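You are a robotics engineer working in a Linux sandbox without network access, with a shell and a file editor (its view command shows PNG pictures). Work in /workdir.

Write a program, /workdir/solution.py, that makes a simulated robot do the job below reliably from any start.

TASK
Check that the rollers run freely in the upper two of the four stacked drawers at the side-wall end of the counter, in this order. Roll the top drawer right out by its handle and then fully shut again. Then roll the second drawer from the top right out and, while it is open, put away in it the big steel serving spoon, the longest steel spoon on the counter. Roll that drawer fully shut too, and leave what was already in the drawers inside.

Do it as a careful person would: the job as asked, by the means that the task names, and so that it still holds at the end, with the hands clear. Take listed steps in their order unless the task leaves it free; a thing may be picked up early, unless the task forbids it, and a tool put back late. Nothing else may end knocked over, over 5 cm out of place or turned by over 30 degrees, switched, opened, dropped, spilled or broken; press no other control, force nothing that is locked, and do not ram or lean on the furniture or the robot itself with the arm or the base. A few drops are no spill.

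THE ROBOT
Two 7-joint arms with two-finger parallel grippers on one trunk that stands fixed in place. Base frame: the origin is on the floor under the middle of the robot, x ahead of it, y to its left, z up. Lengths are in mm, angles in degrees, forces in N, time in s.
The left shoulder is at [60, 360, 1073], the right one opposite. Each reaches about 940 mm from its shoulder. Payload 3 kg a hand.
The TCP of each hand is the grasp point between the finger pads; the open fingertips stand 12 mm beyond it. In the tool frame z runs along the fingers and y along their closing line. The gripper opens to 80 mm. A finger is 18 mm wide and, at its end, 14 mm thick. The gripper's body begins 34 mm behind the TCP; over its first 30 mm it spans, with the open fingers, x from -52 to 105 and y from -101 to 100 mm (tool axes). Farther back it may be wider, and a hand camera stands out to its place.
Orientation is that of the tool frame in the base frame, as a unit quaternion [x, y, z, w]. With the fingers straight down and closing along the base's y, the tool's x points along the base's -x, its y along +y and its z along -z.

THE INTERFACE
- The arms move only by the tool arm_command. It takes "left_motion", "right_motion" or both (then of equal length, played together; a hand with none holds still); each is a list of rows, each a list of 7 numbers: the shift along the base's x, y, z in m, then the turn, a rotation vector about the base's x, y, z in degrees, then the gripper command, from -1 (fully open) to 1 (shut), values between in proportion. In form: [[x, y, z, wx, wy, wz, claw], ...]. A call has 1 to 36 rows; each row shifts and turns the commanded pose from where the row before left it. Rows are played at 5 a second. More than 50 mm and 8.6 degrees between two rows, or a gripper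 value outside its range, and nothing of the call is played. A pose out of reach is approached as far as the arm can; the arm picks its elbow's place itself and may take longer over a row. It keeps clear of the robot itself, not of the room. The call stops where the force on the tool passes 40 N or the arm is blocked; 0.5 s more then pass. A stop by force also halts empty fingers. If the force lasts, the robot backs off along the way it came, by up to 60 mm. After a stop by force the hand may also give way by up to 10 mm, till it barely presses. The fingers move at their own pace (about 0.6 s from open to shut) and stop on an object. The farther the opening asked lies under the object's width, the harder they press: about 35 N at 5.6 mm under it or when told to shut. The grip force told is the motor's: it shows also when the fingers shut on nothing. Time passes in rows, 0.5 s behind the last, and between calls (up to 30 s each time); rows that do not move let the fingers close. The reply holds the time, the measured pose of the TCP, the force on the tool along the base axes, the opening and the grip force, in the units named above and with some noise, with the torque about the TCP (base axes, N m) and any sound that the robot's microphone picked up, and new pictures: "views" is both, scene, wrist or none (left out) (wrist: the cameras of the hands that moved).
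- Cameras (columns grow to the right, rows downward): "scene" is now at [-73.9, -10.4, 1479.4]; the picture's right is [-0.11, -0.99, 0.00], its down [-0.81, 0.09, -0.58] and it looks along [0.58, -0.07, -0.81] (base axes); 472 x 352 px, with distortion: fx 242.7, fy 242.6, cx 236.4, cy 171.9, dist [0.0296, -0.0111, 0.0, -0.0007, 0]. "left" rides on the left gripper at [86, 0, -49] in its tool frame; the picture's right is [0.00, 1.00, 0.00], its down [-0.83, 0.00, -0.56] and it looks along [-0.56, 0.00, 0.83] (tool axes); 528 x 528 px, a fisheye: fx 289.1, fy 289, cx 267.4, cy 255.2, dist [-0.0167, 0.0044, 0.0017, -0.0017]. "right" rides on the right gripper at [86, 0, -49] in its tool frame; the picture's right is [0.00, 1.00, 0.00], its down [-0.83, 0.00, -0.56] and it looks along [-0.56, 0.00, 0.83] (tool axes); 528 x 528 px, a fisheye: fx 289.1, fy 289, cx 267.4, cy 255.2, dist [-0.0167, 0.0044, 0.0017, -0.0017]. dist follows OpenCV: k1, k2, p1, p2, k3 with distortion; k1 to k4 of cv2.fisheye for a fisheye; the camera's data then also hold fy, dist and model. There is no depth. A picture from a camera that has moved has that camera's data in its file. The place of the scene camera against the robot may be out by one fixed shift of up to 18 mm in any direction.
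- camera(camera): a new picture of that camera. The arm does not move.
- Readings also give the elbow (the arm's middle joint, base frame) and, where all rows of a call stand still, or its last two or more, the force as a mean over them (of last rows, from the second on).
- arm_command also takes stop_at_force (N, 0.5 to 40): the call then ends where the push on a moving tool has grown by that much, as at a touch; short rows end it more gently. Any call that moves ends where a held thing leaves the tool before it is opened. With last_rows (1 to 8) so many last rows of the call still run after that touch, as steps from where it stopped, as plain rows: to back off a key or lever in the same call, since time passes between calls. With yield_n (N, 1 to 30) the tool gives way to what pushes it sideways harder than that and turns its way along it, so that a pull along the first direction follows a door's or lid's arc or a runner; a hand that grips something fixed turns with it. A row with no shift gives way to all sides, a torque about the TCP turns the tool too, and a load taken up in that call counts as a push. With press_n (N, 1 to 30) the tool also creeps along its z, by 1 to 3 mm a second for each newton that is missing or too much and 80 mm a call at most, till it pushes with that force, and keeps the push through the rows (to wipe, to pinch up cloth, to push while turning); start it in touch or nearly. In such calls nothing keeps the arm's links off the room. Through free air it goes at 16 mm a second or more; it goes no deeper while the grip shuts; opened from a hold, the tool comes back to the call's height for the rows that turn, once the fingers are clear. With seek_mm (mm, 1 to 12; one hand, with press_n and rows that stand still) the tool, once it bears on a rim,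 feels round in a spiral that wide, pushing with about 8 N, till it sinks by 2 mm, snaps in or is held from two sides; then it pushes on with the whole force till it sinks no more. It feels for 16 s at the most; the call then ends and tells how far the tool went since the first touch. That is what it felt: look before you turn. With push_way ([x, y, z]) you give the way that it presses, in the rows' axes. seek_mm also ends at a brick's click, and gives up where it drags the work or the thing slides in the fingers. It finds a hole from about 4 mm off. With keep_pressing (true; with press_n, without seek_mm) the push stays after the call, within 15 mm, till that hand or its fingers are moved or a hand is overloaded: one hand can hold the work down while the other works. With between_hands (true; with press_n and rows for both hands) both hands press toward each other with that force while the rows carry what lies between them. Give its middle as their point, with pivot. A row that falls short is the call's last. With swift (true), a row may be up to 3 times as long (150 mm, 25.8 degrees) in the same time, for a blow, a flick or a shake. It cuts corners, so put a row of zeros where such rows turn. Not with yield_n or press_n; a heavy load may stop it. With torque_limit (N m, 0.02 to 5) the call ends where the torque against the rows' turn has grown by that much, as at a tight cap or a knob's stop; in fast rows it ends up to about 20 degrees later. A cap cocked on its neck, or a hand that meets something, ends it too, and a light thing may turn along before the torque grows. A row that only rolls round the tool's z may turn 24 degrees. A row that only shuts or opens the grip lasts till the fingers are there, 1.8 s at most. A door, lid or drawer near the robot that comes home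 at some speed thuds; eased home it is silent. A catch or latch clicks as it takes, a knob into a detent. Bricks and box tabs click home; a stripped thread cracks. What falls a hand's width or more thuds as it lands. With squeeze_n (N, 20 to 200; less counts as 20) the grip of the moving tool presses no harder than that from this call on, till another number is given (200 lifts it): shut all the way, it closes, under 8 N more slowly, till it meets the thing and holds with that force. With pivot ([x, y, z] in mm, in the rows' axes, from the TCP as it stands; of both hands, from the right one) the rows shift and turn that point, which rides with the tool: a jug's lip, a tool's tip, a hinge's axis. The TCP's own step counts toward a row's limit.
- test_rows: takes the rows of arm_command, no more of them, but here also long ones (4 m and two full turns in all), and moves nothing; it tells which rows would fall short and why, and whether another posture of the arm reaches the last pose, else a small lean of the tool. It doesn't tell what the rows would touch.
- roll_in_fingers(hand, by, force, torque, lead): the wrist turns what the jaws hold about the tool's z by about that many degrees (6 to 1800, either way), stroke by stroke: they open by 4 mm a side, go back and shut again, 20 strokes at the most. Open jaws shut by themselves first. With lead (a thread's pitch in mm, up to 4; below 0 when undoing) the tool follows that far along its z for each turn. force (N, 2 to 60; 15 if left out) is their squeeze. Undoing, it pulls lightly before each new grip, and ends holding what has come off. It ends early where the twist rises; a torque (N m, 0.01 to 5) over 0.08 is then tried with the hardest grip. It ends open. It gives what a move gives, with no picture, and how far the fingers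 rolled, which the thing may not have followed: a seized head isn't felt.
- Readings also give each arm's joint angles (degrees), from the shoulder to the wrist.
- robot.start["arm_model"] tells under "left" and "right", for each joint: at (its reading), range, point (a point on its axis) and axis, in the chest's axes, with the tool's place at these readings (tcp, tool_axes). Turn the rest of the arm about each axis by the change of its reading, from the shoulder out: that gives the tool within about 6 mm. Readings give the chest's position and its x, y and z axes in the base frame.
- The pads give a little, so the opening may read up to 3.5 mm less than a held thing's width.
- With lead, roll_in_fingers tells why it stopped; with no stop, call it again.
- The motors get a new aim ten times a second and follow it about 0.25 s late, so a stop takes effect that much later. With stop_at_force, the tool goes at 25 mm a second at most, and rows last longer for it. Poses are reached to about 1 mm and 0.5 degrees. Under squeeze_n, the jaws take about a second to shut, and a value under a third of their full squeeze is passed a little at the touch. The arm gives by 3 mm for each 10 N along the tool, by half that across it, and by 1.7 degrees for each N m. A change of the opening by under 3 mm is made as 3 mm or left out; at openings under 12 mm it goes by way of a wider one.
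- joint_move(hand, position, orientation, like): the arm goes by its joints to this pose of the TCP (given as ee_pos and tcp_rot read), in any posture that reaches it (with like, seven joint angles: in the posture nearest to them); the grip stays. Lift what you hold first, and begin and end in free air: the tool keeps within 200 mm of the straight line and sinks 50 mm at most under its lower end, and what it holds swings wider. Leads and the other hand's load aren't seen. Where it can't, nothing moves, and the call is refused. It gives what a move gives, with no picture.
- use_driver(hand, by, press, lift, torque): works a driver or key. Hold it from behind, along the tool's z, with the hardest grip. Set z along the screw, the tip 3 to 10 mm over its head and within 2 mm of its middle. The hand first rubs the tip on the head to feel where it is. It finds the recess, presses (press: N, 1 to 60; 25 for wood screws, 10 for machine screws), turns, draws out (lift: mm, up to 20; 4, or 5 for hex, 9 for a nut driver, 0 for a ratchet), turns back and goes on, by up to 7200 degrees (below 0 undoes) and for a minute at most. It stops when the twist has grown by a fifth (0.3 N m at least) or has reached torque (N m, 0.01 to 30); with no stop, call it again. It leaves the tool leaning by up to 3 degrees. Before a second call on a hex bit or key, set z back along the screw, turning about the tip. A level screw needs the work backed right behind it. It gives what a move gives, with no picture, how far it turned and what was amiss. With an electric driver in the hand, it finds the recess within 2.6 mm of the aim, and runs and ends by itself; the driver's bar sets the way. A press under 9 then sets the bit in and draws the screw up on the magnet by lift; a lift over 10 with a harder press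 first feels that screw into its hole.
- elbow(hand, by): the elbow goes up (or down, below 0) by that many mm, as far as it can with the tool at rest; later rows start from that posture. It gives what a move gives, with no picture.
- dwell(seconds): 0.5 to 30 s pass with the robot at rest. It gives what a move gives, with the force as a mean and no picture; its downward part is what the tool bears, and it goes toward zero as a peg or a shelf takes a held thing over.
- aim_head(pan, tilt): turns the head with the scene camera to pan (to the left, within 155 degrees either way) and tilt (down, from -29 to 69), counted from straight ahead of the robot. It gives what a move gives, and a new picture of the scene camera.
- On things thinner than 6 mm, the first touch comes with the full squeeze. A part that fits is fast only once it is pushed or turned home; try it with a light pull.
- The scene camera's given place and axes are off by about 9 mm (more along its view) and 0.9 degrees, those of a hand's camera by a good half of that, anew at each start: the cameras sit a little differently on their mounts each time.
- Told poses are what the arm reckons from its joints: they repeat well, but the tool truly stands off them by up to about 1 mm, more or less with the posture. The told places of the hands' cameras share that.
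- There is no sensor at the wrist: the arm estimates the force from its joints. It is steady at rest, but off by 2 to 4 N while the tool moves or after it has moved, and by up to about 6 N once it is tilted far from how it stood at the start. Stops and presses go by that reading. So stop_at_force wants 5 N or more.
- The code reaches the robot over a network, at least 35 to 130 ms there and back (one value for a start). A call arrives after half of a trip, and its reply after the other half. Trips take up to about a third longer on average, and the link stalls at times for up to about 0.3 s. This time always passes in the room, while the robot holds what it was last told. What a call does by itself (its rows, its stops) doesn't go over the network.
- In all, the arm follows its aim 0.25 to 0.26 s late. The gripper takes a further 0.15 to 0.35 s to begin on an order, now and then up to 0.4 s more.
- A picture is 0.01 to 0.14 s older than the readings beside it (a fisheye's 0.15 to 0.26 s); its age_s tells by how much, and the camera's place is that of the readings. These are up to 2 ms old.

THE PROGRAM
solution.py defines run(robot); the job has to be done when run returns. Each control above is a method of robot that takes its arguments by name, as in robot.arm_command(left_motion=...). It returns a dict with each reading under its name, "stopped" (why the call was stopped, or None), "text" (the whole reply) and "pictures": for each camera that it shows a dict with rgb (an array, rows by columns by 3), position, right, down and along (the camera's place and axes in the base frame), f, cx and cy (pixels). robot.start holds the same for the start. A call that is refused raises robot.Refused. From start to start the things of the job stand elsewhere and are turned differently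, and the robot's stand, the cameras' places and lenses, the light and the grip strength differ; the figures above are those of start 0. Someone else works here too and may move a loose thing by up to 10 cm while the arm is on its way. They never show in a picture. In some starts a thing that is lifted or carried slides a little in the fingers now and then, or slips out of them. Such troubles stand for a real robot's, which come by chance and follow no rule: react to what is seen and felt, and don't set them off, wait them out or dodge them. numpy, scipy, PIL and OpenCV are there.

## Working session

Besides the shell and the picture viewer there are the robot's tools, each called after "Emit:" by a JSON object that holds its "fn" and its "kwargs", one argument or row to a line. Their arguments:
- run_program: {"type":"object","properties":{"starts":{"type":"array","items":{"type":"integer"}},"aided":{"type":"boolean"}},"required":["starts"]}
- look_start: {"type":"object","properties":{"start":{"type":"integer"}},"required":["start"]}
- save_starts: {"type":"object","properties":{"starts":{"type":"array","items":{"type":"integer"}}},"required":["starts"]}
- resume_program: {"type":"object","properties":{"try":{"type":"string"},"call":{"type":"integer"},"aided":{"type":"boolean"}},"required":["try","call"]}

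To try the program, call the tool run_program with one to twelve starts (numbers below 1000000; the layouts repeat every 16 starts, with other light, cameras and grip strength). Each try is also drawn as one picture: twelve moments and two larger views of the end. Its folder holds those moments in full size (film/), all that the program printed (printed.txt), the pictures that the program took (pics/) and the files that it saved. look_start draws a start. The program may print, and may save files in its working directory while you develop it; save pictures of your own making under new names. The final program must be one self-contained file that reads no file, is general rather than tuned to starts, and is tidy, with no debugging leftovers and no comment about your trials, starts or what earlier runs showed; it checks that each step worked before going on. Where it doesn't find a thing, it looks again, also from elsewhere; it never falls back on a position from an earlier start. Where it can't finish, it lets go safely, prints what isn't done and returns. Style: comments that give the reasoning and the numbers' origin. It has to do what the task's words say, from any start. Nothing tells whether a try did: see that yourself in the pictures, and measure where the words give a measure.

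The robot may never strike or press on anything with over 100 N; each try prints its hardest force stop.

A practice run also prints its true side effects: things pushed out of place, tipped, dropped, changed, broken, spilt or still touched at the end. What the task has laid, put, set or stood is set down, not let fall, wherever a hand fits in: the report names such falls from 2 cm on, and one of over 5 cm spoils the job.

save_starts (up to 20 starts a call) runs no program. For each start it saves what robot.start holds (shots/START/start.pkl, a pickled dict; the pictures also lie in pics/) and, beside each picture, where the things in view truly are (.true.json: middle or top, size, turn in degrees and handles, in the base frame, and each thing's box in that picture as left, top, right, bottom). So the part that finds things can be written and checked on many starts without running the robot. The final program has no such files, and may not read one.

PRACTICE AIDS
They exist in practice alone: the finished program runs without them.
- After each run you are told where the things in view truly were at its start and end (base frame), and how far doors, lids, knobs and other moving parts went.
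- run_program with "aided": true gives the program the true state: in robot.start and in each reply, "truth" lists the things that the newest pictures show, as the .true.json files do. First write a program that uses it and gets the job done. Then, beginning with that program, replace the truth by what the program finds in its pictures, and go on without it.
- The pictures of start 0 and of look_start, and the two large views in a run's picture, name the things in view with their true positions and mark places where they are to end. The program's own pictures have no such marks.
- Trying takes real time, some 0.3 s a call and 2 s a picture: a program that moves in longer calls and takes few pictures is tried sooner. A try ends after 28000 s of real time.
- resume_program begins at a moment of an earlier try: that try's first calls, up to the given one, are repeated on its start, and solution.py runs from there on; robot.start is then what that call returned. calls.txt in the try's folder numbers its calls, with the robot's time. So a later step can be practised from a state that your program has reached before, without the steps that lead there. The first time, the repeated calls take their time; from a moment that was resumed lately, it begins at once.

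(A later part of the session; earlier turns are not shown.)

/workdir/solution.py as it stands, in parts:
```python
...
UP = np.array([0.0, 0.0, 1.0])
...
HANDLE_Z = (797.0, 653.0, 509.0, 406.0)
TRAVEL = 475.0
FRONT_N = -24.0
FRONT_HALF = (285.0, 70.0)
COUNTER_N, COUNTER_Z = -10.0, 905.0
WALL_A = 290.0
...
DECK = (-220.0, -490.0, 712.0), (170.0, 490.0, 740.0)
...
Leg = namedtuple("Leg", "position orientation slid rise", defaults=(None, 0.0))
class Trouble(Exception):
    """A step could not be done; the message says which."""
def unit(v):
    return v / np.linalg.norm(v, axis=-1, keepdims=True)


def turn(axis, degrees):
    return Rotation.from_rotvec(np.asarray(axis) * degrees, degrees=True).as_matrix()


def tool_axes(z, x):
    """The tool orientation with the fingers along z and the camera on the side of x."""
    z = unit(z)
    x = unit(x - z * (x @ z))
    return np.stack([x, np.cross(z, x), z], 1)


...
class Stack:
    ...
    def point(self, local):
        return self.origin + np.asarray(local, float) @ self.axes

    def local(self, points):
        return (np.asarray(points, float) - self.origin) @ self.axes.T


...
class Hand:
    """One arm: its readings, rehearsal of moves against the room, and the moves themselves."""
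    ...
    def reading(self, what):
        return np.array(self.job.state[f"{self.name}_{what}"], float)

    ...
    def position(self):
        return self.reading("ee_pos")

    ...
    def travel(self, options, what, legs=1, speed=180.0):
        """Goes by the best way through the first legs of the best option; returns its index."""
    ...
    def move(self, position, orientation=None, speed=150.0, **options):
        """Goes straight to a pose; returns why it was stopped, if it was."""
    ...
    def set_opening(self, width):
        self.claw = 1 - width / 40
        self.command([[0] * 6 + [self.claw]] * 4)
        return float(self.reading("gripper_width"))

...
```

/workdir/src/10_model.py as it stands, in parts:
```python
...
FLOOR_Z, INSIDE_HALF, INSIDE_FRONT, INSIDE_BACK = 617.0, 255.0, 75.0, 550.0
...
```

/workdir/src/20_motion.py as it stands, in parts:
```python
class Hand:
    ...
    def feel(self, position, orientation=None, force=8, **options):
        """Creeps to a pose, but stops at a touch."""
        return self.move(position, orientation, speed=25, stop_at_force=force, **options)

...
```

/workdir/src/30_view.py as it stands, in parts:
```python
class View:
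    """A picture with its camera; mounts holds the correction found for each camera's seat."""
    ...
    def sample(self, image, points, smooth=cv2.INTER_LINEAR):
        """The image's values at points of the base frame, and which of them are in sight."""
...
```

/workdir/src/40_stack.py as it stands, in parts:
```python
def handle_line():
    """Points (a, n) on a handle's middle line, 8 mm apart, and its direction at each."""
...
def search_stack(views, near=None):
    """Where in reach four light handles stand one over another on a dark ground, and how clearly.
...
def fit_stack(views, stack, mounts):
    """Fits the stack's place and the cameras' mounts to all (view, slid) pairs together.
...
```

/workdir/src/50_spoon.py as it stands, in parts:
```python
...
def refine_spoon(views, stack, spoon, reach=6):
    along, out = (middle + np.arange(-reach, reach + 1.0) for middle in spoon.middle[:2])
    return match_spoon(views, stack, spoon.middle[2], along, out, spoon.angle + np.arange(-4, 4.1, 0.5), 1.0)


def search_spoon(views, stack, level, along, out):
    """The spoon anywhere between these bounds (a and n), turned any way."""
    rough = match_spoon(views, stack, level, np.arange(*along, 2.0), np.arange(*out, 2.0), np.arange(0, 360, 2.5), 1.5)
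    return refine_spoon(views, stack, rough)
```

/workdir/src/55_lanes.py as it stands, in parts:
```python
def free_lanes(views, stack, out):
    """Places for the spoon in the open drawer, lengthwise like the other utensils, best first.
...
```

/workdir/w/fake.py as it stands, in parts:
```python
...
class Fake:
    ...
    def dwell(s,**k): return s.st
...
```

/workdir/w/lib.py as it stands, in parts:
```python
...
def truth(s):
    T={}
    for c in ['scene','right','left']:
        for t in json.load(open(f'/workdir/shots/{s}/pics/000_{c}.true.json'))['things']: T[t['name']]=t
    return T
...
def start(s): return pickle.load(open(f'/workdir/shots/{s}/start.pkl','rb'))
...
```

```bash
cd /workdir && mv src/dev_a.py w/dev_a.py && cat > src/60_job.py <<'E'


class Job:
    """What is known of the scene, shared by the work on the drawers and on the spoon."""

    def __init__(self, robot):
        self.robot, self.state = robot, robot.start
        self.dice = np.random.default_rng(0)
        self.mounts = {name: np.zeros(6) for name in ("scene", "left", "right")}
        self.hands = {name: Hand(self, name) for name in ("left", "right")}
        self.stack, self.slid, self.handle_views = None, [0.0, 0.0], []
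        # The stack is at the right-hand end of the counter, so the right arm reaches it best.
        self.reacher = self.hands["right"]

    def log(self, *a): print(self.state.get('time_s'), *a, file=open('log.txt', 'a'))  #DEV
    def note(self, reply):  #DEV
        import json  #DEV
        T = {t['name']: t for t in reply.get('truth') or []}; self.truth = getattr(self, 'truth', {}); self.truth.update(T)  #DEV
        print(json.dumps(dict(time=reply.get('time_s'), stack=None if self.stack is None else list(self.stack.place), mounts={k: list(v) for k, v in self.mounts.items()}, slid=list(self.slid), width=self.reacher.width, spoon=T.get('serving spoon'), pos=[list(map(float, p['position'])) for p in reply['pictures'].values()])), file=open('views.txt', 'a'))  #DEV
        if 'serving spoon' in T and self.stack:  #DEV
            t = T['serving spoon']; u = turn(UP, t['yaw']) @ [1, 0, 0] @ self.stack.axes.T  #DEV
            self.log('    true spoon', self.stack.local(t['centre']).round(), round(np.degrees(np.arctan2(u[1], u[0]))), 'tilt', t['tilt'], t['foot_top_z'])  #DEV

    def look_down(self, hand, place, roll, what):
        """A view from about this place of the fingers, with the camera rolled from n by about roll."""
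        stack, options = self.stack, []
        for shift, lean, extra in itertools.product((0, -60, -120), (0, 0.3), (0, 30, -30)):
            orientation = tool_axes(lean * stack.a - UP, turn(UP, roll + extra) @ stack.n)
            options.append((abs(shift) / 10 + 10 * lean + abs(extra) / 3,
                            [Leg(stack.point(place) + shift * stack.a, orientation)]))
        hand.travel(options, what)
        return hand.view()

    def survey(self, view):
        """Adds a view of the handles to the fit; returns how many of their points it shows."""
        self.handle_views.append((view, tuple(self.slid)))
        self.stack, counts = fit_stack(self.handle_views, self.stack, self.mounts)
        if getattr(self, 'truth', {}).get('top drawer'): self.log('fit', counts, self.stack.local(self.truth['top drawer']['handles'][0]).round(1), (self.stack.a @ self.truth['top drawer']['axis'] * 57.3).round(1), self.mounts[view.name].round(1))  #DEV
        return counts[-1]

    def find_stack(self):
        views = [View(name, picture, self.state, self.mounts) for name, picture in self.robot.start["pictures"].items()]
        self.note(self.robot.start)  #DEV
        for pan in (None, -10, -45, 25):
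            if pan is not None:
                self.robot.aim_head(pan=pan, tilt=50)
                self.state = self.robot.dwell(seconds=0.5)
                views.append(View("scene", self.robot.camera(camera="scene")["pictures"]["scene"], self.state, self.mounts))
            score, self.stack = search_stack(views)
            self.log('coarse', score)  #DEV
            if score > 1.3 and self.measure_stack():
                return
        raise Trouble("the stack of drawers was not found")

    def measure_stack(self):
        """Looks down the drawer fronts with the hand turned two ways; tells whether both views fit."""
        self.handle_views, good = [], 0
        for place, roll in (((-60, 110, 1000), -30), ((-60, 110, 1000), 30), ((-140, 170, 1030), -40), ((0, 170, 1030), 20)):
            view = self.look_down(self.reacher, place, roll, "look at the handles")
            if not good:
                score, stack = search_stack([view], near=self.stack)
                if score < 0.7:
                    continue
                self.stack = stack
            # Of the 92 points on the four handles, a true fit shows nearly all.
            if self.survey(view) >= 55:
                good += 1
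            else:
                self.handle_views.pop()
            if good == 2:
                return True
        return False

    def park(self):
        """Takes the right hand up over the counter, out of the drawers' and the other arm's way."""
        self.reacher.travel([(abs(a + 150) / 20 + abs(roll) / 30, [Leg(self.stack.point((a, -130, 1130)), tool_axes(
            -UP, turn(UP, roll) @ self.stack.n))]) for a in (-150, -250) for roll in (0, 60, -60)], "wait over the counter")


class Drawers:
    """Rolls the drawers out and in by their handles."""

    STAND_OFF = 70.0  # mm before the bar from which the fingers go straight in

    def __init__(self, job):
        self.job, self.holding, self.bar_offset = job, None, 0.0
        merits = {hand: hand.plan(self.grips(1), 3)[0].max() for hand in job.hands.values()}
        self.hand = max(merits, key=merits.get)

    def free_travel(self):
        """How far a drawer can come out: the robot may stand so near that its deck is in the way."""
        stack = self.job.stack
        corner = stack.point((-FRONT_HALF[0], FRONT_N, 0))
        return min(TRAVEL, (corner[0] - DECK[1][0]) / max(-stack.n[0], 1e-6) + 12)

    def grips(self, drawer):
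        """Ways to hold a bar from above and below, each with the whole stroke that follows."""
        stack, slid, options = self.job.stack, self.job.slid[drawer], []
        ends = (0.0,) if slid > 20 else (self.free_travel(), 0.0)
        for pitch, yaw, along, side, rise in itertools.product(
                (0, 8, 16), (-30, -15, 0, 15, 30), (-45, 0, 45), (1, -1), (0, 10, 25, 100)):
            # Turned far, the hand clears the front only with its camera away and at the bar's end.
            if abs(yaw) > 15 and not yaw * side < 0 < yaw * along:
                continue
            orientation = tool_axes(-turn(stack.a, pitch) @ turn(UP, -yaw) @ stack.n, side * stack.a)
            # 3 mm short of the bar's axis, the bar lies in the middle of the pads.
            shut = stack.point((along, 3, HANDLE_Z[drawer]))
            before = shut + (slid + self.STAND_OFF) * stack.n
            legs = [Leg(before, orientation), Leg(before, orientation, None, rise), Leg(shut + slid * stack.n, orientation)]
            legs += [Leg(shut + end * stack.n, orientation, np.eye(2)[drawer] * end) for end in ends]
            options.append((abs(yaw) / 10 + abs(along) / 25 + 2 * (rise > 0), legs))
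        return options

    def has_bar(self):
        return 7 < self.hand.width < 16  # the bar is 11 mm thick

    def locate(self, drawer):
        """Measures from above how far a drawer stands out."""
        job = self.job
        self.hand.set_opening(80)
        for place, roll in (((-40, 40, 940), 0), ((-100, 90, 1000), -30)):
            view = job.look_down(self.hand, np.add(place, (0, max(job.slid[drawer], 70), 0)), roll, "look at the handle")
            out = measure_slid(view, job.stack, drawer, job.slid[drawer])
            job.log('locate', job.slid[drawer], out)  #DEV
            if out is not None:
                job.slid[drawer] = out
                return

    def take(self, drawer, moved=False):
        """Closes the fingers on a drawer's handle; moved says that it may have rolled by itself."""
        job, hand = self.job, self.hand
        for attempt in range(3):
            if moved or attempt:
                self.locate(drawer)
            hand.set_opening(40)
            options = self.grips(drawer)
            legs = options[hand.travel(options, "the handle", legs=2)][1]
            grip = job.stack.local(legs[2].position)
            if not any(job.slid):
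                job.survey(hand.view())
            if not hand.feel(job.stack.point(grip), force=10):
                # Giving way while the fingers shut lets the hand centre itself on the bar.
                hand.set_opening(0, yield_n=6)
                job.log('grip', hand.width, job.stack.local(hand.position).round(1), hand.reading('grasp_force'))  #DEV
                if self.has_bar():
                    self.holding, self.bar_offset = drawer, job.stack.local(hand.position)[1] - job.slid[drawer]
                    return
            self.release()
        raise Trouble("the fingers did not get hold of the handle")

    def release(self):
        self.holding = None
        self.hand.set_opening(40)
        self.hand.move(self.hand.position + self.STAND_OFF * self.job.stack.n, speed=100)

    def roll(self, goal, force=None):
        """Rolls the held drawer toward goal, creeping if a force is given; tells whether it was stopped.

        The hand gives way sideways, so that it follows the runners and does not fight them.
        """
        job, hand, drawer = self.job, self.hand, self.holding
        target = hand.position + (goal - job.slid[drawer]) * job.stack.n
        stopped = hand.feel(target, force=force, yield_n=8) if force else hand.move(target, speed=120, yield_n=8)
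        job.slid[drawer] = job.stack.local(hand.position)[1] - self.bar_offset
        job.log('roll', goal, round(job.slid[drawer], 1), hand.width, (hand.reading('contact_force') @ job.stack.axes.T).round(), job.state.get('heard'))  #DEV
        if not self.has_bar():
            self.release()
            self.take(drawer, moved=True)
            return False
        return bool(stopped)

    def pull_out(self, drawer):
        job, limit = self.job, self.free_travel()
        self.take(drawer)
        # The catch holds with up to 15 N; a drawer that stands 30 N is not to be forced.
        if self.roll(20, force=30) and job.slid[drawer] < 10:
            raise Trouble("the drawer does not open")
        for force in (15, 20, 25):
            if job.slid[drawer] < limit - 50:
                self.roll(limit - 40)
            if self.roll(TRAVEL + 20, force) and job.slid[drawer] > limit - 25:
                if job.slid[drawer] < TRAVEL - 10:
                    print(f"Drawer {drawer + 1} meets the robot's own deck at {job.slid[drawer]:.0f} of {TRAVEL:.0f} mm.")
                return
        raise Trouble(f"the drawer sticks at {job.slid[drawer]:.0f} mm")

    def push_shut(self, drawer):
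        job = self.job
        if self.holding != drawer:
            self.take(drawer, moved=True)
        for force in (15, 22, 30):
            if job.slid[drawer] > 35:
                self.roll(25)
            # Home is where the hand meets a stop no farther out than the shut drawer stood.
            if self.roll(-15, force) and job.slid[drawer] < 3:
                job.slid[drawer] = 0.0
                self.release()
                return
        raise Trouble(f"the drawer still stands out by {job.slid[drawer]:.0f} mm")
E
cat >> src/40_stack.py <<'E'


def measure_slid(view, stack, drawer, guess):
    """How far a drawer stands out, by its handle in a view from above; None if that is not seen."""
    line, way = handle_line()
    outs = np.arange(max(guess - 150, -6), min(guess + 60, TRAVEL + 10), 1.0)
    points = stack.point(np.c_[line, np.full(len(line), HANDLE_Z[drawer])]) + outs[:, None, None] * stack.n
    across = unit(np.cross(way @ stack.axes[:2], points - view.pose()[0]))
    light = cv2.GaussianBlur(view.light, (0, 0), 1.5)
    (left, _), (bar, seen), (right, _) = (view.sample(light, points + side * across) for side in (-9, 0, 9))
    # The bar is lighter than what lies on both its sides, which the front's edges are not.
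    contrast = (np.clip(bar - np.maximum(left, right), -0.1, 0.3) * seen).mean(1)
    contrast = ndimage.uniform_filter1d(contrast, 7)
    return float(outs[np.argmax(contrast)]) if contrast.max() > 0.08 else None
E
cat > src/70_putaway.py <<'E'


class Fumble(Exception):
    """The spoon is not, or no longer, where it was thought to be."""


class Spooning:
    """Finds the spoon, picks it up and lays it in the open second drawer."""

    FOUND = 0.48  # outline score
    HOVER = 130.0  # from this height the hand's camera sees the whole spoon

    def __init__(self, job):
        self.job, self.hand, self.stack = job, job.reacher, job.stack
        self.out = job.slid[1]
        # The spoon's tip lies 30 mm behind the front wall, or less to keep its end in the open.
        self.lane_n = max(self.out - INSIDE_FRONT - 164, min(122, self.out - INSIDE_FRONT - 148))
        self.lanes, self.holding = None, False

    def drawer_views(self):
        for a, roll, z in ((-30, 0, 900), (0, 70, 880), (20, -60, 880)):
            try:
                yield self.job.look_down(self.hand, (a, max(self.out * 0.45, 150), z), roll, "look into the drawer")
            except Trouble:
                continue

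    def survey_drawer(self):
        self.hand.set_opening(80)
        views = list(itertools.islice(self.drawer_views(), 2))
        if not views:
            raise Trouble("the inside of the drawer could not be seen")
        lanes = free_lanes(views, self.stack, self.lane_n)
        self.lanes = [lane for lane in lanes if lane[0] < lanes[0][0] + 10]
        self.job.log('lanes', np.round(lanes[:5], 1).tolist())  #DEV

    def search(self, view, level):
        """The spoon on the counter or in the drawer as a view shows it, or None."""
        a = self.stack.local(view.pose()[0])[0]
        bounds = (((-230, 230), (max(self.out - INSIDE_BACK, -100), self.out - INSIDE_FRONT)) if level == FLOOR_Z
                  else ((a - 400, min(a + 400, WALL_A)), (-420, 10)))
        spoon = search_spoon([view], self.stack, level, *bounds)
        self.job.log('search', level, spoon.middle.round(), spoon.angle, round(spoon.score, 2))  #DEV
        return spoon if spoon.score > self.FOUND else None

    def find_on_counter(self, stations):
        for a, n, roll in ((-150, -130, 0), (-200, -130, 70), (0, -110, -20), (-350, -130, 0), (-150, -240, 20), (-550, -130, 0))[stations]:
            try:
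                view = self.job.look_down(self.hand, (a, n, 1130), roll, "look over the counter")
            except Trouble:
                continue
            if spoon := self.search(view, COUNTER_Z):
                return spoon
        return None

    def find_in_drawer(self):
        for view in self.drawer_views():
            if spoon := self.search(view, FLOOR_Z):
                return spoon
        return None

    def pose(self, middle, angle, grip, lifted=0.0):
        """The leg that holds a spoon lying (or lifted) at this place and angle with this grip."""
        at, side, pitch, roll, yaw = grip
        way = self.stack.a * np.cos(np.radians(angle)) + self.stack.n * np.sin(np.radians(angle))
        camera = side * turn(UP, yaw) @ way
        orientation = turn(camera, roll) @ tool_axes(-UP, camera) @ turn((0, 1, 0), pitch)
        # The lowest corner of a fingertip, 12 mm beyond the TCP, stays 2.5 mm over the ground.
        height = 2.5 + np.abs(orientation[2]) @ (9, GRIP_OPENING / 2 + 14, 12)
        return Leg(self.stack.point(middle) + at * way + (height + lifted) * UP, orientation)

    def picking(self, spoon, grip):
        return [self.pose(spoon.middle, spoon.angle, grip, lifted) for lifted in (self.HOVER, 0)]

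    def carrying(self, spoon, grip, lane, angle, slant):
        """Legs from the pick to the floor of the drawer, all over the counter or the drawer.

        The spoon comes down slantwise, since a drawer that the deck stops leaves less than its
        length open, and is turned lengthwise under the top drawer, over the other utensils.
        """
        held = (*grip[:3], 0, 0)  # shutting fingers turn the spoon square to themselves
        opening = (lane, (self.out - INSIDE_FRONT + 6) / 2, FLOOR_Z)
        place = (lane, self.lane_n, FLOOR_Z)
        if spoon.middle[2] == COUNTER_Z:
            lifted = 35 + COUNTER_Z - FLOOR_Z
            legs = [self.pose(spoon.middle + (0, forward, 0), spoon.angle, grip, 35) for forward in (0, 50)]
            legs.append(self.pose(opening, angle + slant, held, lifted))
        else:
            legs = [self.pose(spoon.middle, spoon.angle, grip, lifted) for lifted in (35, 70, 70)]
        return legs + [self.pose(opening, angle + slant, held, 70), self.pose(place, angle, held, 70), self.pose(place, angle, held)]

    def plan(self, spoon):
        """Goes over the spoon with the grip that best serves the whole way; returns (grip, lane, angle, slant)."""
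        def awkward(grip):
            return (grip[0] - 10) / 10 + abs(grip[2]) / 3 + abs(grip[3]) / 1.5 + abs(grip[4]) / 2.5

        # A grip is: mm from the middle toward the bowl (the weight centres near 15), which end
        # the camera is over, and the hand's pitch, roll and yaw, which lengthen the arm's reach.
        grips = [(25 if roll else 10, side, pitch, roll, yaw) for side, pitch, roll, yaw in itertools.product(
            (1, -1), (0, 10, -12, -24), (0, 8, -8, 16, -16), (0, 25, -25))]
        merits, _ = self.hand.plan([(awkward(grip), self.picking(spoon, grip)) for grip in grips], 4)
        best = [grips[i] for side in (1, -1) for i in [i for i in np.argsort(-merits) if grips[i][1] == side][:4]]
        choices = [(grip, lane, slant) for grip in best for lane in self.lanes for slant in (40, -40)]
        grip, lane, slant = choices[self.hand.travel([
            (awkward(grip) + lane[0], self.picking(spoon, grip) + self.carrying(spoon, grip, *lane[1:], slant))
            for grip, lane, slant in choices], "the spoon")]
        self.job.log('choice', grip, lane, slant)  #DEV
        return grip, lane, slant

    def has_spoon(self):
        return 5 < self.hand.width < 19  # its handle is 8 to 17 mm wide

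    def pick(self, spoon):
        """Takes the spoon by its handle's edges; returns the legs that carry it into the drawer."""
        hand = self.hand
        for _ in range(4):
            grip, lane, slant = self.plan(spoon)
            # Look last thing before going down: the spoon may have been moved meanwhile.
            seen = self.search(hand.view(), spoon.middle[2])
            if not seen:
                raise Fumble
            still = np.linalg.norm(seen.middle - spoon.middle) < 20 and abs((seen.angle - spoon.angle + 180) % 360 - 180) < 6
            spoon = seen
            if still:
                break
        else:
            raise Fumble
        hover, down = self.picking(spoon, grip)[:2]
        hand.claw = 1 - GRIP_OPENING / 40
        hand.move(down.position + 45 * UP, down.orientation, speed=70)
        v = hand.view(); self.job.log('low', refine_spoon([v], self.stack, spoon))  #DEV
        blocked = hand.feel(down.position) and hand.position[2] > down.position[2] + 3
        if not blocked:
            hand.set_opening(0)
        self.job.log('pick', hand.width, self.stack.local(hand.position).round(1), hand.reading('grasp_force'))  #DEV
        # At the planned place the handle is 8 to 10 mm wide.
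        if blocked or not 5 < hand.width < 11.5:
            self.let_go()
            raise Fumble
        self.holding = True
        return self.carrying(spoon, grip, *lane[1:], slant)

    def carry(self, legs):
        hand = self.hand
        for leg in legs[:-1]:
            stopped = hand.move(leg.position, leg.orientation, speed=110)
            self.job.log('leg', self.stack.local(hand.position).round(), hand.width); hand.view()  #DEV
            if not self.has_spoon():
                self.holding = False
                hand.set_opening(80)
                raise Fumble
            if stopped:
                raise Trouble(f"the hand was stopped with the spoon in it: {stopped}")
        hand.feel(legs[-1].position - 6 * UP, force=7)
        self.job.log('laid', (hand.position - legs[-1].position).round(1), hand.width)  #DEV
        self.let_go()

    def let_go(self):
        self.hand.set_opening(GRIP_OPENING)
        self.holding = False
        self.hand.move(self.hand.position + self.HOVER * UP, speed=100)
        self.hand.set_opening(80)

    def put_away(self):
        self.survey_drawer()
        spoon = self.find_on_counter(slice(None))
        for _ in range(8):
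            if not spoon:
                raise Trouble("the spoon was not found")
            try:
                self.carry(self.pick(spoon))
                if self.find_in_drawer():
                    return
                spoon = self.find_on_counter(slice(None))
            except Fumble:
                spoon = self.find_on_counter(slice(2)) or self.find_in_drawer() or self.find_on_counter(slice(2, None))
        raise Trouble("the spoon could not be held")


GRIP_OPENING = 32.0


def run(robot):
    job = Job(robot)
    job.find_stack()
    job.park()
    drawers = Drawers(job)
    drawers.pull_out(0)
    drawers.push_shut(0)
    drawers.pull_out(1)
    if drawers.hand is job.reacher:
        drawers.release()
    try:
        Spooning(job).put_away()
    except Trouble as t:
        print(t); job.log('TROUBLE', t)
    if drawers.hand is not job.reacher:
        job.park()
    drawers.push_shut(1)
E
cat > build.sh <<'E'
#!/bin/bash
# build.sh [final]
cd /workdir
if [ "$1" = final ]; then cat src/*.py | grep -v '#DEV$' > solution.py; else cat src/*.py > solution.py; fi
python3 -m py_compile solution.py && rm -rf __pycache__
E
chmod +x build.sh; ./build.sh
```

```text
(no output)
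```

Emit:
{"fn": "run_program", "kwargs": {
  "starts": [0],
  "aided": true
}}

```text
start 0: the program ran to its end; ended at 178 s after 87 calls; force stops 0; side effects: none; picture: runs/010_start0/film.png
truly, at the start (base frame, mm): top drawer middle [841.0, -222.0, 779.0], slid to 0.0 (shut 0.0, open 475.0); second drawer middle [841.0, -222.0, 635.0], slid to 0.0 (shut 0.0, open 475.0); serving spoon middle [688.0, -243.0, 916.0], turned 62.0 degrees
truly, at the end (base frame, mm): top drawer middle [841.0, -222.0, 779.0], slid to -0.0 (shut 0.0, open 475.0); second drawer middle [841.0, -222.0, 635.0], slid to -0.0 (shut 0.0, open 475.0); carrot dish middle [914.0, -381.0, 937.0], turned -135.0 degrees; third drawer middle [841.0, -222.0, 491.0], slid to 0.0 (shut 0.0, open 475.0); small wooden spoon middle [941.0, -260.0, 909.0], turned -22.0 degrees
truly, parts that move: top drawer slides from 0 (shut) to 475 (open) mm: 0 at the start, 0 to 448.1 on the way, -0 at the end; second drawer slides from 0 (shut) to 475 (open) mm: 0 at the start, 0 to 448.3 on the way, -0 at the end; third drawer slides from 0 (shut) to 475 (open) mm: 0 at the start, 0 to 0 on the way, 0 at the end
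Drawer 1 meets the robot's own deck at 448 of 475 mm.
Drawer 2 meets the robot's own deck at 448 of 475 mm.
```

```bash
cd /workdir && cat runs/010_start0/log.txt | cut -c1-200
```

```text
0.0 coarse 2.822483684872082
0.0 plan right 3 merit 54 gap 145 slack 23 76 108
7.5 at look at the handles [ -59.  110. 1001.] [ 23.   4.  11. 129.   8.  30.  96.] miss 1.1
8.6     true spoon [-125. -135.  916.] 12 tilt 0 [905.0, 927.0]
8.6 fit [87] [ -2.1  -4.5 797. ] 0.2 [ 0.6  0.9 -3.5 -0.1 -0.2 -0.1]
8.6 plan right 0 merit 57 gap 136 slack 26 104 108
12.0 at look at the handles [ -60.  110. 1000.] [ 23.  13.  14. 112.  -4.  55.  53.] miss 0.7
13.1     true spoon [-126. -157.  916.] 17 tilt 0 [905.0, 927.0]
13.1 fit [88, 85] [ 1.00e-01 -1.00e+00  7.97e+02] 0.2 [ 0.3  3.9 -3.7 -0.2 -0.2 -0.1]
13.1 plan right 0 merit 57 gap 147 slack 61 117 120
17.9 at wait over the counter [-151. -130. 1129.] [  9.   8.   2. 100.  -0.  73.  56.] miss 1.2
17.9 plan left 152 merit 44 gap 25 slack 23 93 720
17.9 plan right 0 merit -inf gap 147 slack 61 0 720
23.6 plan left 72 merit 44 gap 26 slack 20 173 960
31.9 at the handle [ 45.  73. 798.] [ 12.  48.   6. 113. 134.  74. -80.] miss 0.9
33.0     true spoon [-124. -154.  916.] 17 tilt 0 [905.0, 927.0]
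33.0 fit [87, 84, 37] [-1.00e-01 -1.00e+00  7.97e+02] 0.2 [ 2.9 -1.  -1.1  0.1  0.1  0. ]
39.6 grip 11.3 [ 45.2   3.1 796.5] 34.9
41.2 roll 20 16.7 11.3 [-0. -4. -4.] None
45.3 roll 412.3025683550455 415.2 11.3 [ 4.  2. -5.] None
47.6   stop left [ 46.7 451.2 796.5] 11.3 stopped in row 9 (left hand): the force on the tool changed by as much as was asked; the commanded pose now li None
47.6 roll 495.0 448.1 11.3 [ 1. -0. -3.] None
51.8 roll 25 23.2 11.3 [-5.  5. -4.] None
53.8   stop left [ 44.9   2.8 796.8] 11.3 stopped in row 7 (left hand): the force on the tool changed by as much as was asked; the commanded pose now li click
53.8 roll -15 -0.3 11.3 [-3.  6. -3.] click
60.1 plan left 152 merit 44 gap 25 slack 24 167 960
66.3 at the handle [ 45.  73. 653.] [ 12.  68.   7.  97. 132.  67. -81.] miss 0.3
67.4     true spoon [-124. -154.  916.] 17 tilt 0 [905.0, 927.0]
67.4 fit [89, 86, 34, 64] [-3.00e-01 -7.00e-01  7.97e+02] -0.1 [ 2.4 -0.7 -0.1 -0.1  0.3  0.2]
73.9 grip 11.3 [ 44.9   3.6 653.8] 35.3
75.5 roll 20 16.9 11.3 [-1. -4. -3.] None
79.5 roll 412.5205144435598 414.2 11.3 [-6.  0.  2.] None
82.1   stop left [ 44.1 452.  653.8] 11.3 stopped in row 10 (left hand): the force on the tool changed by as much as was asked; the commanded pose now l None
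82.1 roll 495.0 448.4 11.3 [-2.  2. -3.] None
84.3 plan right 0 merit 56 gap 118 slack 24 70 108
89.3 at look into the drawer [-30. 202. 900.] [ 32.  25.  13. 111.  -8.  44.  95.] miss 0.4
90.4     true spoon [-124. -154.  916.] 17 tilt 0 [905.0, 927.0]
90.4 plan right 0 merit 57 gap 116 slack 26 87 108
94.2 at look into the drawer [ -0. 202. 880.] [ 24.  34.  23. 104. -18.  47.  31.] miss 0.4
95.3     true spoon [-124. -154.  916.] 17 tilt 0 [905.0, 927.0]
95.3 lanes [[0.4, 20.0, 90.0], [0.5, 20.0, -90.0], [2.4, 130.0, 90.0], [4.1, 130.0, -90.0], [38.4, -35.0, -90.0]]
95.3 plan right 0 merit 56 gap 88 slack 62 90 108
100.8 at look over the counter [-150. -130. 1130.] [  4.   8.   8. 100.  -2.  73.  57.] miss 0.4
101.9     true spoon [-124. -154.  916.] 17 tilt 0 [905.0, 927.0]
101.9 search 905.0 [-117. -154.  905.] 16.0 0.59
101.9 plan right 60 merit 56 gap 43 slack 65 253 480
101.9 plan right 33 merit 54 gap 30 slack 30 40 256
112.3 at the spoon [-108. -151. 1049.] [ -3.  19.  16.  97.  -6.  65. -46.] miss 0.6
112.3 choice (10, -1, 0, 0, 0) (np.float64(0.4189229918001452), np.int64(20), 90) -40
113.4     true spoon [-124. -154.  916.] 17 tilt 0 [905.0, 927.0]
113.4 search 905.0 [-119. -151.  905.] 17.0 0.53
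119.3     true spoon [-124. -154.  916.] 17 tilt 0 [905.0, 927.0]
119.3 low Spoon(middle=array([-125.03335928, -153.        ,  905.        ]), angle=np.float64(17.5), score=0.2889024317264557)
124.9 pick 8.3 [-109.1 -147.4  918.6] 34.7
126.0 leg [-110. -148.  955.] 8.3
127.1     true spoon [-125. -153.  952.] 16 tilt 7 [936.0, 968.0]
128.4 leg [-109.  -98.  955.] 8.3
129.6     true spoon [-124. -103.  952.] 17 tilt 6 [937.0, 967.0]
133.3 leg [ 26. 197. 954.] 8.2
134.5     true spoon [ 16. 185. 952.] 49 tilt 6 [936.0, 968.0]
137.7 leg [ 26. 197. 702.] 8.2
138.8     true spoon [ 16. 185. 699.] 50 tilt 6 [683.0, 716.0]
141.3 leg [ 20. 219. 702.] 8.2
142.5     true spoon [ 21. 203. 699.] 89 tilt 7 [682.0, 716.0]
146.7   stop right [ 20.9 219.1 630.1] 8.2 stopped in row 16 (right hand): the force on the tool changed by as much as was asked; the commanded pose now  None
146.7 laid [ 0.9  0.4 -1.4] 8.2
154.2 plan right 0 merit 56 gap 105 slack 29 62 108
160.3 at look into the drawer [-30. 202. 900.] [ 44.  24.  -0. 112.   1.  44.  89.] miss 0.6
161.4     true spoon [ 23. 203. 627.] 89 tilt 3 [615.0, 639.0]
161.4 search 617.0 [ 78. 155. 617.] 270.0 0.72
161.4 plan right 0 merit 56 gap 118 slack 31 112 120
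167.5 at wait over the counter [-150. -130. 1130.] [ 22.   8. -12. 100.   2.  72.  55.] miss 0.4
171.8 roll 25 23.8 11.3 [ 2.  3. -2.] None
173.9   stop left [ 44.7   3.6 653.7] 11.3 stopped in row 8 (left hand): the force on the tool changed by as much as was asked; the commanded pose now li click
173.9 roll -15 -0.0 11.3 [-0.  3. -3.] click
```

View /workdir/runs/010_start0/film.png

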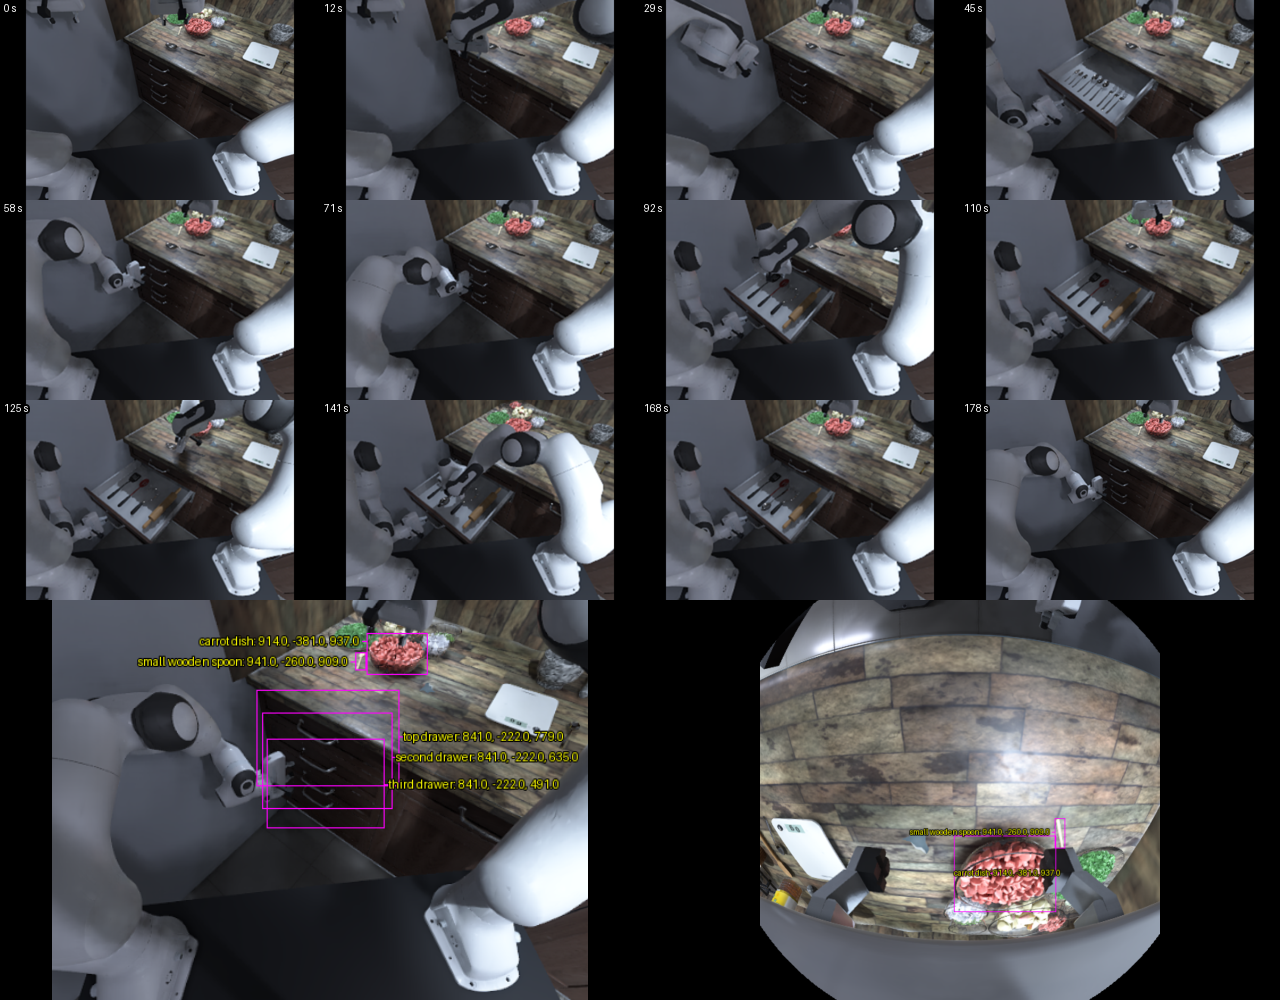

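Emit:
{"fn": "run_program", "kwargs": {
  "starts": [1,2,3,4,5,6,7,8,9,10,11,12],
  "aided": true
}}

```text
start 1: the program ran to its end; ended at 125 s after 55 calls; force stops 0; side effects: none; picture: runs/011_start1/film.png
truly, at the start (base frame, mm): top drawer middle [983.0, -151.0, 779.0], slid to 0.0 (shut 0.0, open 475.0); second drawer middle [983.0, -151.0, 635.0], slid to 0.0 (shut 0.0, open 475.0); serving spoon middle [736.0, -107.0, 916.0], turned 50.0 degrees
truly, at the end (base frame, mm): top drawer middle [983.0, -151.0, 779.0], slid to 0.0 (shut 0.0, open 475.0); second drawer middle [983.0, -151.0, 635.0], slid to 0.1 (shut 0.0, open 475.0); serving spoon middle [736.0, -107.0, 916.0], turned 50.0 degrees; third drawer middle [983.0, -151.0, 491.0], slid to 0.0 (shut 0.0, open 475.0); carrot dish middle [1056.0, -310.0, 937.0], turned -135.0 degrees; kitchen scale tare button middle [628.0, -613.0, 924.0], slid to -0.0 (shut 0.0, open 2.0); small wooden spoon middle [1083.0, -189.0, 909.0], turned -22.0 degrees; kitchen scale middle [728.0, -629.0, 914.0], turned -132.0 degrees
truly, parts that move: top drawer slides from 0 (shut) to 475 (open) mm: 0 at the start, 0 to 474.8 on the way, 0 at the end; second drawer slides from 0 (shut) to 475 (open) mm: 0 at the start, 0 to 475 on the way, 0.1 at the end; third drawer slides from 0 (shut) to 475 (open) mm: 0 at the start, 0 to 0 on the way, 0 at the end; kitchen scale tare button slides from 0 (shut) to 2 (open) mm: -0 at the start, -0 to -0 on the way, -0 at the end
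the right arm has no clear way to the spoon

start 2: the program ran to its end; ended at 169 s after 87 calls; force stops 0; side effects: none; picture: runs/011_start2/film.png
truly, at the start (base frame, mm): top drawer middle [841.0, -292.0, 779.0], slid to 0.0 (shut 0.0, open 475.0); second drawer middle [841.0, -292.0, 635.0], slid to 0.0 (shut 0.0, open 475.0); serving spoon middle [782.0, -293.0, 916.0], turned -122.0 degrees
truly, at the end (base frame, mm): top drawer middle [841.0, -292.0, 779.0], slid to 0.1 (shut 0.0, open 475.0); second drawer middle [841.0, -292.0, 635.0], slid to -0.0 (shut 0.0, open 475.0); carrot dish middle [914.0, -452.0, 937.0], turned -135.0 degrees; third drawer middle [841.0, -292.0, 491.0], slid to 0.0 (shut 0.0, open 475.0); small wooden spoon middle [941.0, -330.0, 909.0], turned -22.0 degrees
truly, parts that move: top drawer slides from 0 (shut) to 475 (open) mm: 0 at the start, 0 to 447.9 on the way, 0.1 at the end; second drawer slides from 0 (shut) to 475 (open) mm: 0 at the start, 0 to 448.2 on the way, -0 at the end; third drawer slides from 0 (shut) to 475 (open) mm: 0 at the start, 0 to 0 on the way, 0 at the end
Drawer 1 meets the robot's own deck at 449 of 475 mm.
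Drawer 2 meets the robot's own deck at 449 of 475 mm.

start 3: the program ran to its end; ended at 125 s after 56 calls; force stops 1, the hardest at 40 N; side effects: none; picture: runs/011_start3/film.png
truly, at the start (base frame, mm): top drawer middle [983.0, -151.0, 779.0], slid to 0.0 (shut 0.0, open 475.0); second drawer middle [983.0, -151.0, 635.0], slid to 0.0 (shut 0.0, open 475.0); serving spoon middle [788.0, -202.0, 916.0], turned 169.0 degrees
truly, at the end (base frame, mm): top drawer middle [983.0, -151.0, 779.0], slid to 0.0 (shut 0.0, open 475.0); second drawer middle [983.0, -151.0, 635.0], slid to 0.1 (shut 0.0, open 475.0); serving spoon middle [788.0, -202.0, 916.0], turned 169.0 degrees; third drawer middle [983.0, -151.0, 491.0], slid to 0.0 (shut 0.0, open 475.0); carrot dish middle [1056.0, -310.0, 937.0], turned -135.0 degrees; small wooden spoon middle [1083.0, -189.0, 909.0], turned -22.0 degrees; kitchen scale tare button middle [628.0, -613.0, 924.0], slid to -0.0 (shut 0.0, open 2.0); kitchen scale middle [728.0, -629.0, 914.0], turned -132.0 degrees
truly, parts that move: top drawer slides from 0 (shut) to 475 (open) mm: 0 at the start, 0 to 475 on the way, 0 at the end; second drawer slides from 0 (shut) to 475 (open) mm: 0 at the start, 0 to 475 on the way, 0.1 at the end; third drawer slides from 0 (shut) to 475 (open) mm: 0 at the start, 0 to 0 on the way, 0 at the end; kitchen scale tare button slides from 0 (shut) to 2 (open) mm: -0 at the start, -0 to -0 on the way, -0 at the end
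the right arm has no clear way to the spoon

start 4: the program ran to its end; ended at 228 s after 121 calls; force stops 0; side effects: none; picture: runs/011_start4/film.png
truly, at the start (base frame, mm): top drawer middle [912.0, -222.0, 779.0], slid to 0.0 (shut 0.0, open 475.0); second drawer middle [912.0, -222.0, 635.0], slid to 0.0 (shut 0.0, open 475.0); serving spoon middle [734.0, -257.0, 916.0], turned 11.0 degrees; carrot dish middle [985.0, -381.0, 937.0], turned -135.0 degrees
truly, at the end (base frame, mm): top drawer middle [912.0, -222.0, 779.0], slid to -0.0 (shut 0.0, open 475.0); second drawer middle [912.0, -222.0, 635.0], slid to 0.0 (shut 0.0, open 475.0); carrot dish middle [985.0, -381.0, 937.0], turned -135.0 degrees; third drawer middle [912.0, -222.0, 491.0], slid to 0.0 (shut 0.0, open 475.0); small wooden spoon middle [1012.0, -260.0, 909.0], turned -22.0 degrees
truly, parts that move: top drawer slides from 0 (shut) to 475 (open) mm: 0 at the start, 0 to 474.8 on the way, -0 at the end; second drawer slides from 0 (shut) to 475 (open) mm: 0 at the start, 0 to 475 on the way, 0 at the end; third drawer slides from 0 (shut) to 475 (open) mm: 0 at the start, 0 to 0 on the way, 0 at the end

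start 5: the program ran to its end; ended at 195 s after 103 calls; force stops 0; side effects: none; picture: runs/011_start5/film.png
truly, at the start (base frame, mm): top drawer middle [912.0, -292.0, 779.0], slid to 0.0 (shut 0.0, open 475.0); second drawer middle [912.0, -292.0, 635.0], slid to 0.0 (shut 0.0, open 475.0); serving spoon middle [737.0, -317.0, 916.0], turned 119.0 degrees
truly, at the end (base frame, mm): top drawer middle [912.0, -292.0, 779.0], slid to 0.1 (shut 0.0, open 475.0); second drawer middle [912.0, -292.0, 635.0], slid to 0.1 (shut 0.0, open 475.0); carrot dish middle [985.0, -452.0, 937.0], turned -135.0 degrees; third drawer middle [912.0, -292.0, 491.0], slid to 0.0 (shut 0.0, open 475.0); small wooden spoon middle [1012.0, -330.0, 909.0], turned -22.0 degrees
truly, parts that move: top drawer slides from 0 (shut) to 475 (open) mm: 0 at the start, 0 to 474.9 on the way, 0.1 at the end; second drawer slides from 0 (shut) to 475 (open) mm: 0 at the start, 0 to 475 on the way, 0.1 at the end; third drawer slides from 0 (shut) to 475 (open) mm: 0 at the start, 0 to 0 on the way, 0 at the end; kitchen scale tare button slides from 0 (shut) to 2 (open) mm: -0 at the start, -0 to -0 on the way, -0 at the end

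start 6: the program ran to its end; ended at 170 s after 87 calls; force stops 0; side effects: none; picture: runs/011_start6/film.png
truly, at the start (base frame, mm): top drawer middle [947.0, -186.0, 779.0], slid to 0.0 (shut 0.0, open 475.0); second drawer middle [947.0, -186.0, 635.0], slid to 0.0 (shut 0.0, open 475.0); serving spoon middle [764.0, -248.0, 916.0], turned 40.0 degrees
truly, at the end (base frame, mm): top drawer middle [947.0, -186.0, 779.0], slid to 0.2 (shut 0.0, open 475.0); second drawer middle [947.0, -186.0, 635.0], slid to 0.3 (shut 0.0, open 475.0); carrot dish middle [1020.0, -346.0, 937.0], turned -135.0 degrees; third drawer middle [947.0, -186.0, 491.0], slid to 0.0 (shut 0.0, open 475.0); small wooden spoon middle [1047.0, -224.0, 909.0], turned -22.0 degrees
truly, parts that move: top drawer slides from 0 (shut) to 475 (open) mm: 0 at the start, 0 to 475 on the way, 0.2 at the end; second drawer slides from 0 (shut) to 475 (open) mm: 0 at the start, 0 to 475 on the way, 0.3 at the end; third drawer slides from 0 (shut) to 475 (open) mm: 0 at the start, 0 to 0 on the way, 0 at the end

start 7: the program crashed; ended at 17 s after 10 calls; force stops 0; side effects: none; picture: runs/011_start7/film.png
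truly, at the start (base frame, mm): top drawer middle [588.0, -802.0, 779.0], slid to 0.0 (shut 0.0, open 475.0); second drawer middle [588.0, -802.0, 635.0], slid to 0.0 (shut 0.0, open 475.0); serving spoon middle [411.0, -648.0, 916.0], turned -26.0 degrees
truly, at the end (base frame, mm): top drawer middle [588.0, -802.0, 779.0], slid to 0.0 (shut 0.0, open 475.0); second drawer middle [588.0, -802.0, 635.0], slid to 0.0 (shut 0.0, open 475.0); serving spoon middle [411.0, -648.0, 916.0], turned -26.0 degrees; carrot dish middle [527.0, -966.0, 937.0], turned 180.0 degrees; small wooden spoon middle [632.0, -899.0, 909.0], turned -67.0 degrees
truly, parts that move: top drawer slides from 0 (shut) to 475 (open) mm: 0 at the start, 0 to 0 on the way, 0 at the end; second drawer slides from 0 (shut) to 475 (open) mm: 0 at the start, 0 to 0 on the way, 0 at the end
Traceback (most recent call last):
  File "solution.py", line 1006, in run
    drawers = Drawers(job)
  File "solution.py", line 708, in __init__
    merits = {hand: hand.plan(self.grips(1), 3)[0].max() for hand in job.hands.values()}
                    ~~~~~~~~~^^^^^^^^^^^^^^^^^^
  File "solution.py", line 265, in plan
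    self.job.log('plan', self.name, best // tries, 'merit %.0f gap %.0f slack %.0f' % (merits.max(), self.dbg[0][best], self.dbg[1][best]), np.isfinite(merits).sum(), merits.size)  #DEV
                                                                                                     ^^^^^^^^
AttributeError: 'Hand' object has no attribute 'dbg'

start 8: the program ran to its end; ended at 121 s after 56 calls; force stops 0; side effects: none; picture: runs/011_start8/film.png
truly, at the start (base frame, mm): top drawer middle [983.0, -222.0, 779.0], slid to 0.0 (shut 0.0, open 475.0); second drawer middle [983.0, -222.0, 635.0], slid to 0.0 (shut 0.0, open 475.0); serving spoon middle [843.0, -223.0, 916.0], turned 107.0 degrees
truly, at the end (base frame, mm): top drawer middle [983.0, -222.0, 779.0], slid to 0.0 (shut 0.0, open 475.0); second drawer middle [982.0, -222.0, 635.0], slid to 0.3 (shut 0.0, open 475.0); serving spoon middle [843.0, -223.0, 916.0], turned 107.0 degrees; carrot dish middle [1056.0, -381.0, 937.0], turned -135.0 degrees; third drawer middle [983.0, -222.0, 491.0], slid to 0.0 (shut 0.0, open 475.0); small wooden spoon middle [1083.0, -260.0, 909.0], turned -22.0 degrees
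truly, parts that move: top drawer slides from 0 (shut) to 475 (open) mm: 0 at the start, 0 to 474.9 on the way, 0 at the end; second drawer slides from 0 (shut) to 475 (open) mm: 0 at the start, 0 to 475 on the way, 0.3 at the end; third drawer slides from 0 (shut) to 475 (open) mm: 0 at the start, 0 to 0 on the way, 0 at the end
solution.py:455: RuntimeWarning: divide by zero encountered in divide
  under_counter = stack.local(eye + (points - eye) * ((COUNTER_Z - eye[2]) / (points - eye)[:, 2:]))[:, 1] < COUNTER_N + 5
solution.py:455: RuntimeWarning: invalid value encountered in multiply
  under_counter = stack.local(eye + (points - eye) * ((COUNTER_Z - eye[2]) / (points - eye)[:, 2:]))[:, 1] < COUNTER_N + 5
solution.py:71: RuntimeWarning: invalid value encountered in matmul
  return (np.asarray(points, float) - self.origin) @ self.axes.T
the right arm has no clear way to the spoon

start 9: the program ran to its end; ended at 163 s after 87 calls; force stops 0; side effects: none; picture: runs/011_start9/film.png
truly, at the start (base frame, mm): top drawer middle [771.0, -292.0, 779.0], slid to 0.0 (shut 0.0, open 475.0); second drawer middle [771.0, -292.0, 635.0], slid to 0.0 (shut 0.0, open 475.0); serving spoon middle [599.0, -278.0, 916.0], turned -14.0 degrees
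truly, at the end (base frame, mm): top drawer middle [771.0, -292.0, 779.0], slid to 0.0 (shut 0.0, open 475.0); second drawer middle [770.0, -292.0, 635.0], slid to 0.1 (shut 0.0, open 475.0); carrot dish middle [844.0, -452.0, 937.0], turned -135.0 degrees; third drawer middle [771.0, -292.0, 491.0], slid to 0.0 (shut 0.0, open 475.0); small wooden spoon middle [871.0, -330.0, 909.0], turned -22.0 degrees
truly, parts that move: top drawer slides from 0 (shut) to 475 (open) mm: 0 at the start, 0 to 348.2 on the way, 0 at the end; second drawer slides from 0 (shut) to 475 (open) mm: 0 at the start, 0 to 348.3 on the way, 0.1 at the end; third drawer slides from 0 (shut) to 475 (open) mm: 0 at the start, 0 to 0 on the way, 0 at the end
Drawer 1 meets the robot's own deck at 348 of 475 mm.
Drawer 2 meets the robot's own deck at 349 of 475 mm.

start 10: the program ran to its end; ended at 124 s after 56 calls; force stops 0; side effects: none; picture: runs/011_start10/film.png
truly, at the start (base frame, mm): top drawer middle [983.0, -222.0, 779.0], slid to 0.0 (shut 0.0, open 475.0); second drawer middle [983.0, -222.0, 635.0], slid to 0.0 (shut 0.0, open 475.0); serving spoon middle [832.0, -320.0, 916.0], turned -149.0 degrees
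truly, at the end (base frame, mm): top drawer middle [983.0, -222.0, 779.0], slid to 0.1 (shut 0.0, open 475.0); second drawer middle [983.0, -222.0, 635.0], slid to -0.0 (shut 0.0, open 475.0); serving spoon middle [832.0, -320.0, 916.0], turned -149.0 degrees; carrot dish middle [1056.0, -381.0, 937.0], turned -135.0 degrees; third drawer middle [983.0, -222.0, 491.0], slid to 0.0 (shut 0.0, open 475.0); small wooden spoon middle [1083.0, -260.0, 909.0], turned -22.0 degrees
truly, parts that move: top drawer slides from 0 (shut) to 475 (open) mm: 0 at the start, 0 to 474.9 on the way, 0.1 at the end; second drawer slides from 0 (shut) to 475 (open) mm: 0 at the start, 0 to 475 on the way, -0 at the end; third drawer slides from 0 (shut) to 475 (open) mm: 0 at the start, 0 to 0 on the way, 0 at the end
the right arm has no clear way to the spoon

start 11: the program ran to its end; ended at 122 s after 56 calls; force stops 0; side effects: none; picture: runs/011_start11/film.png
truly, at the start (base frame, mm): top drawer middle [983.0, -222.0, 779.0], slid to 0.0 (shut 0.0, open 475.0); second drawer middle [983.0, -222.0, 635.0], slid to 0.0 (shut 0.0, open 475.0); serving spoon middle [874.0, -246.0, 916.0], turned -148.0 degrees
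truly, at the end (base frame, mm): top drawer middle [983.0, -222.0, 779.0], slid to 0.0 (shut 0.0, open 475.0); second drawer middle [982.0, -221.0, 635.0], slid to 0.6 (shut 0.0, open 475.0); serving spoon middle [874.0, -246.0, 916.0], turned -148.0 degrees; carrot dish middle [1056.0, -381.0, 937.0], turned -135.0 degrees; third drawer middle [983.0, -222.0, 491.0], slid to 0.0 (shut 0.0, open 475.0); small wooden spoon middle [1083.0, -260.0, 909.0], turned -22.0 degrees
truly, parts that move: top drawer slides from 0 (shut) to 475 (open) mm: 0 at the start, 0 to 474.9 on the way, 0 at the end; second drawer slides from 0 (shut) to 475 (open) mm: 0 at the start, 0 to 474.5 on the way, 0.6 at the end; third drawer slides from 0 (shut) to 475 (open) mm: 0 at the start, 0 to 0 on the way, 0 at the end
the right arm has no clear way to the spoon

start 12: the program ran to its end; ended at 166 s after 87 calls; force stops 0; side effects: none; picture: runs/011_start12/film.png
truly, at the start (base frame, mm): top drawer middle [841.0, -292.0, 779.0], slid to 0.0 (shut 0.0, open 475.0); second drawer middle [841.0, -292.0, 635.0], slid to 0.0 (shut 0.0, open 475.0); serving spoon middle [660.0, -253.0, 916.0], turned 43.0 degrees
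truly, at the end (base frame, mm): top drawer middle [841.0, -292.0, 779.0], slid to 0.2 (shut 0.0, open 475.0); second drawer middle [841.0, -292.0, 635.0], slid to 0.1 (shut 0.0, open 475.0); carrot dish middle [914.0, -452.0, 937.0], turned -135.0 degrees; third drawer middle [841.0, -292.0, 491.0], slid to 0.0 (shut 0.0, open 475.0); small wooden spoon middle [941.0, -331.0, 909.0], turned -22.0 degrees
truly, parts that move: top drawer slides from 0 (shut) to 475 (open) mm: 0 at the start, 0 to 448.3 on the way, 0.2 at the end; second drawer slides from 0 (shut) to 475 (open) mm: 0 at the start, 0 to 448.2 on the way, 0.1 at the end; third drawer slides from 0 (shut) to 475 (open) mm: 0 at the start, 0 to 0 on the way, 0 at the end
Drawer 1 meets the robot's own deck at 448 of 475 mm.
Drawer 2 meets the robot's own deck at 449 of 475 mm.
```

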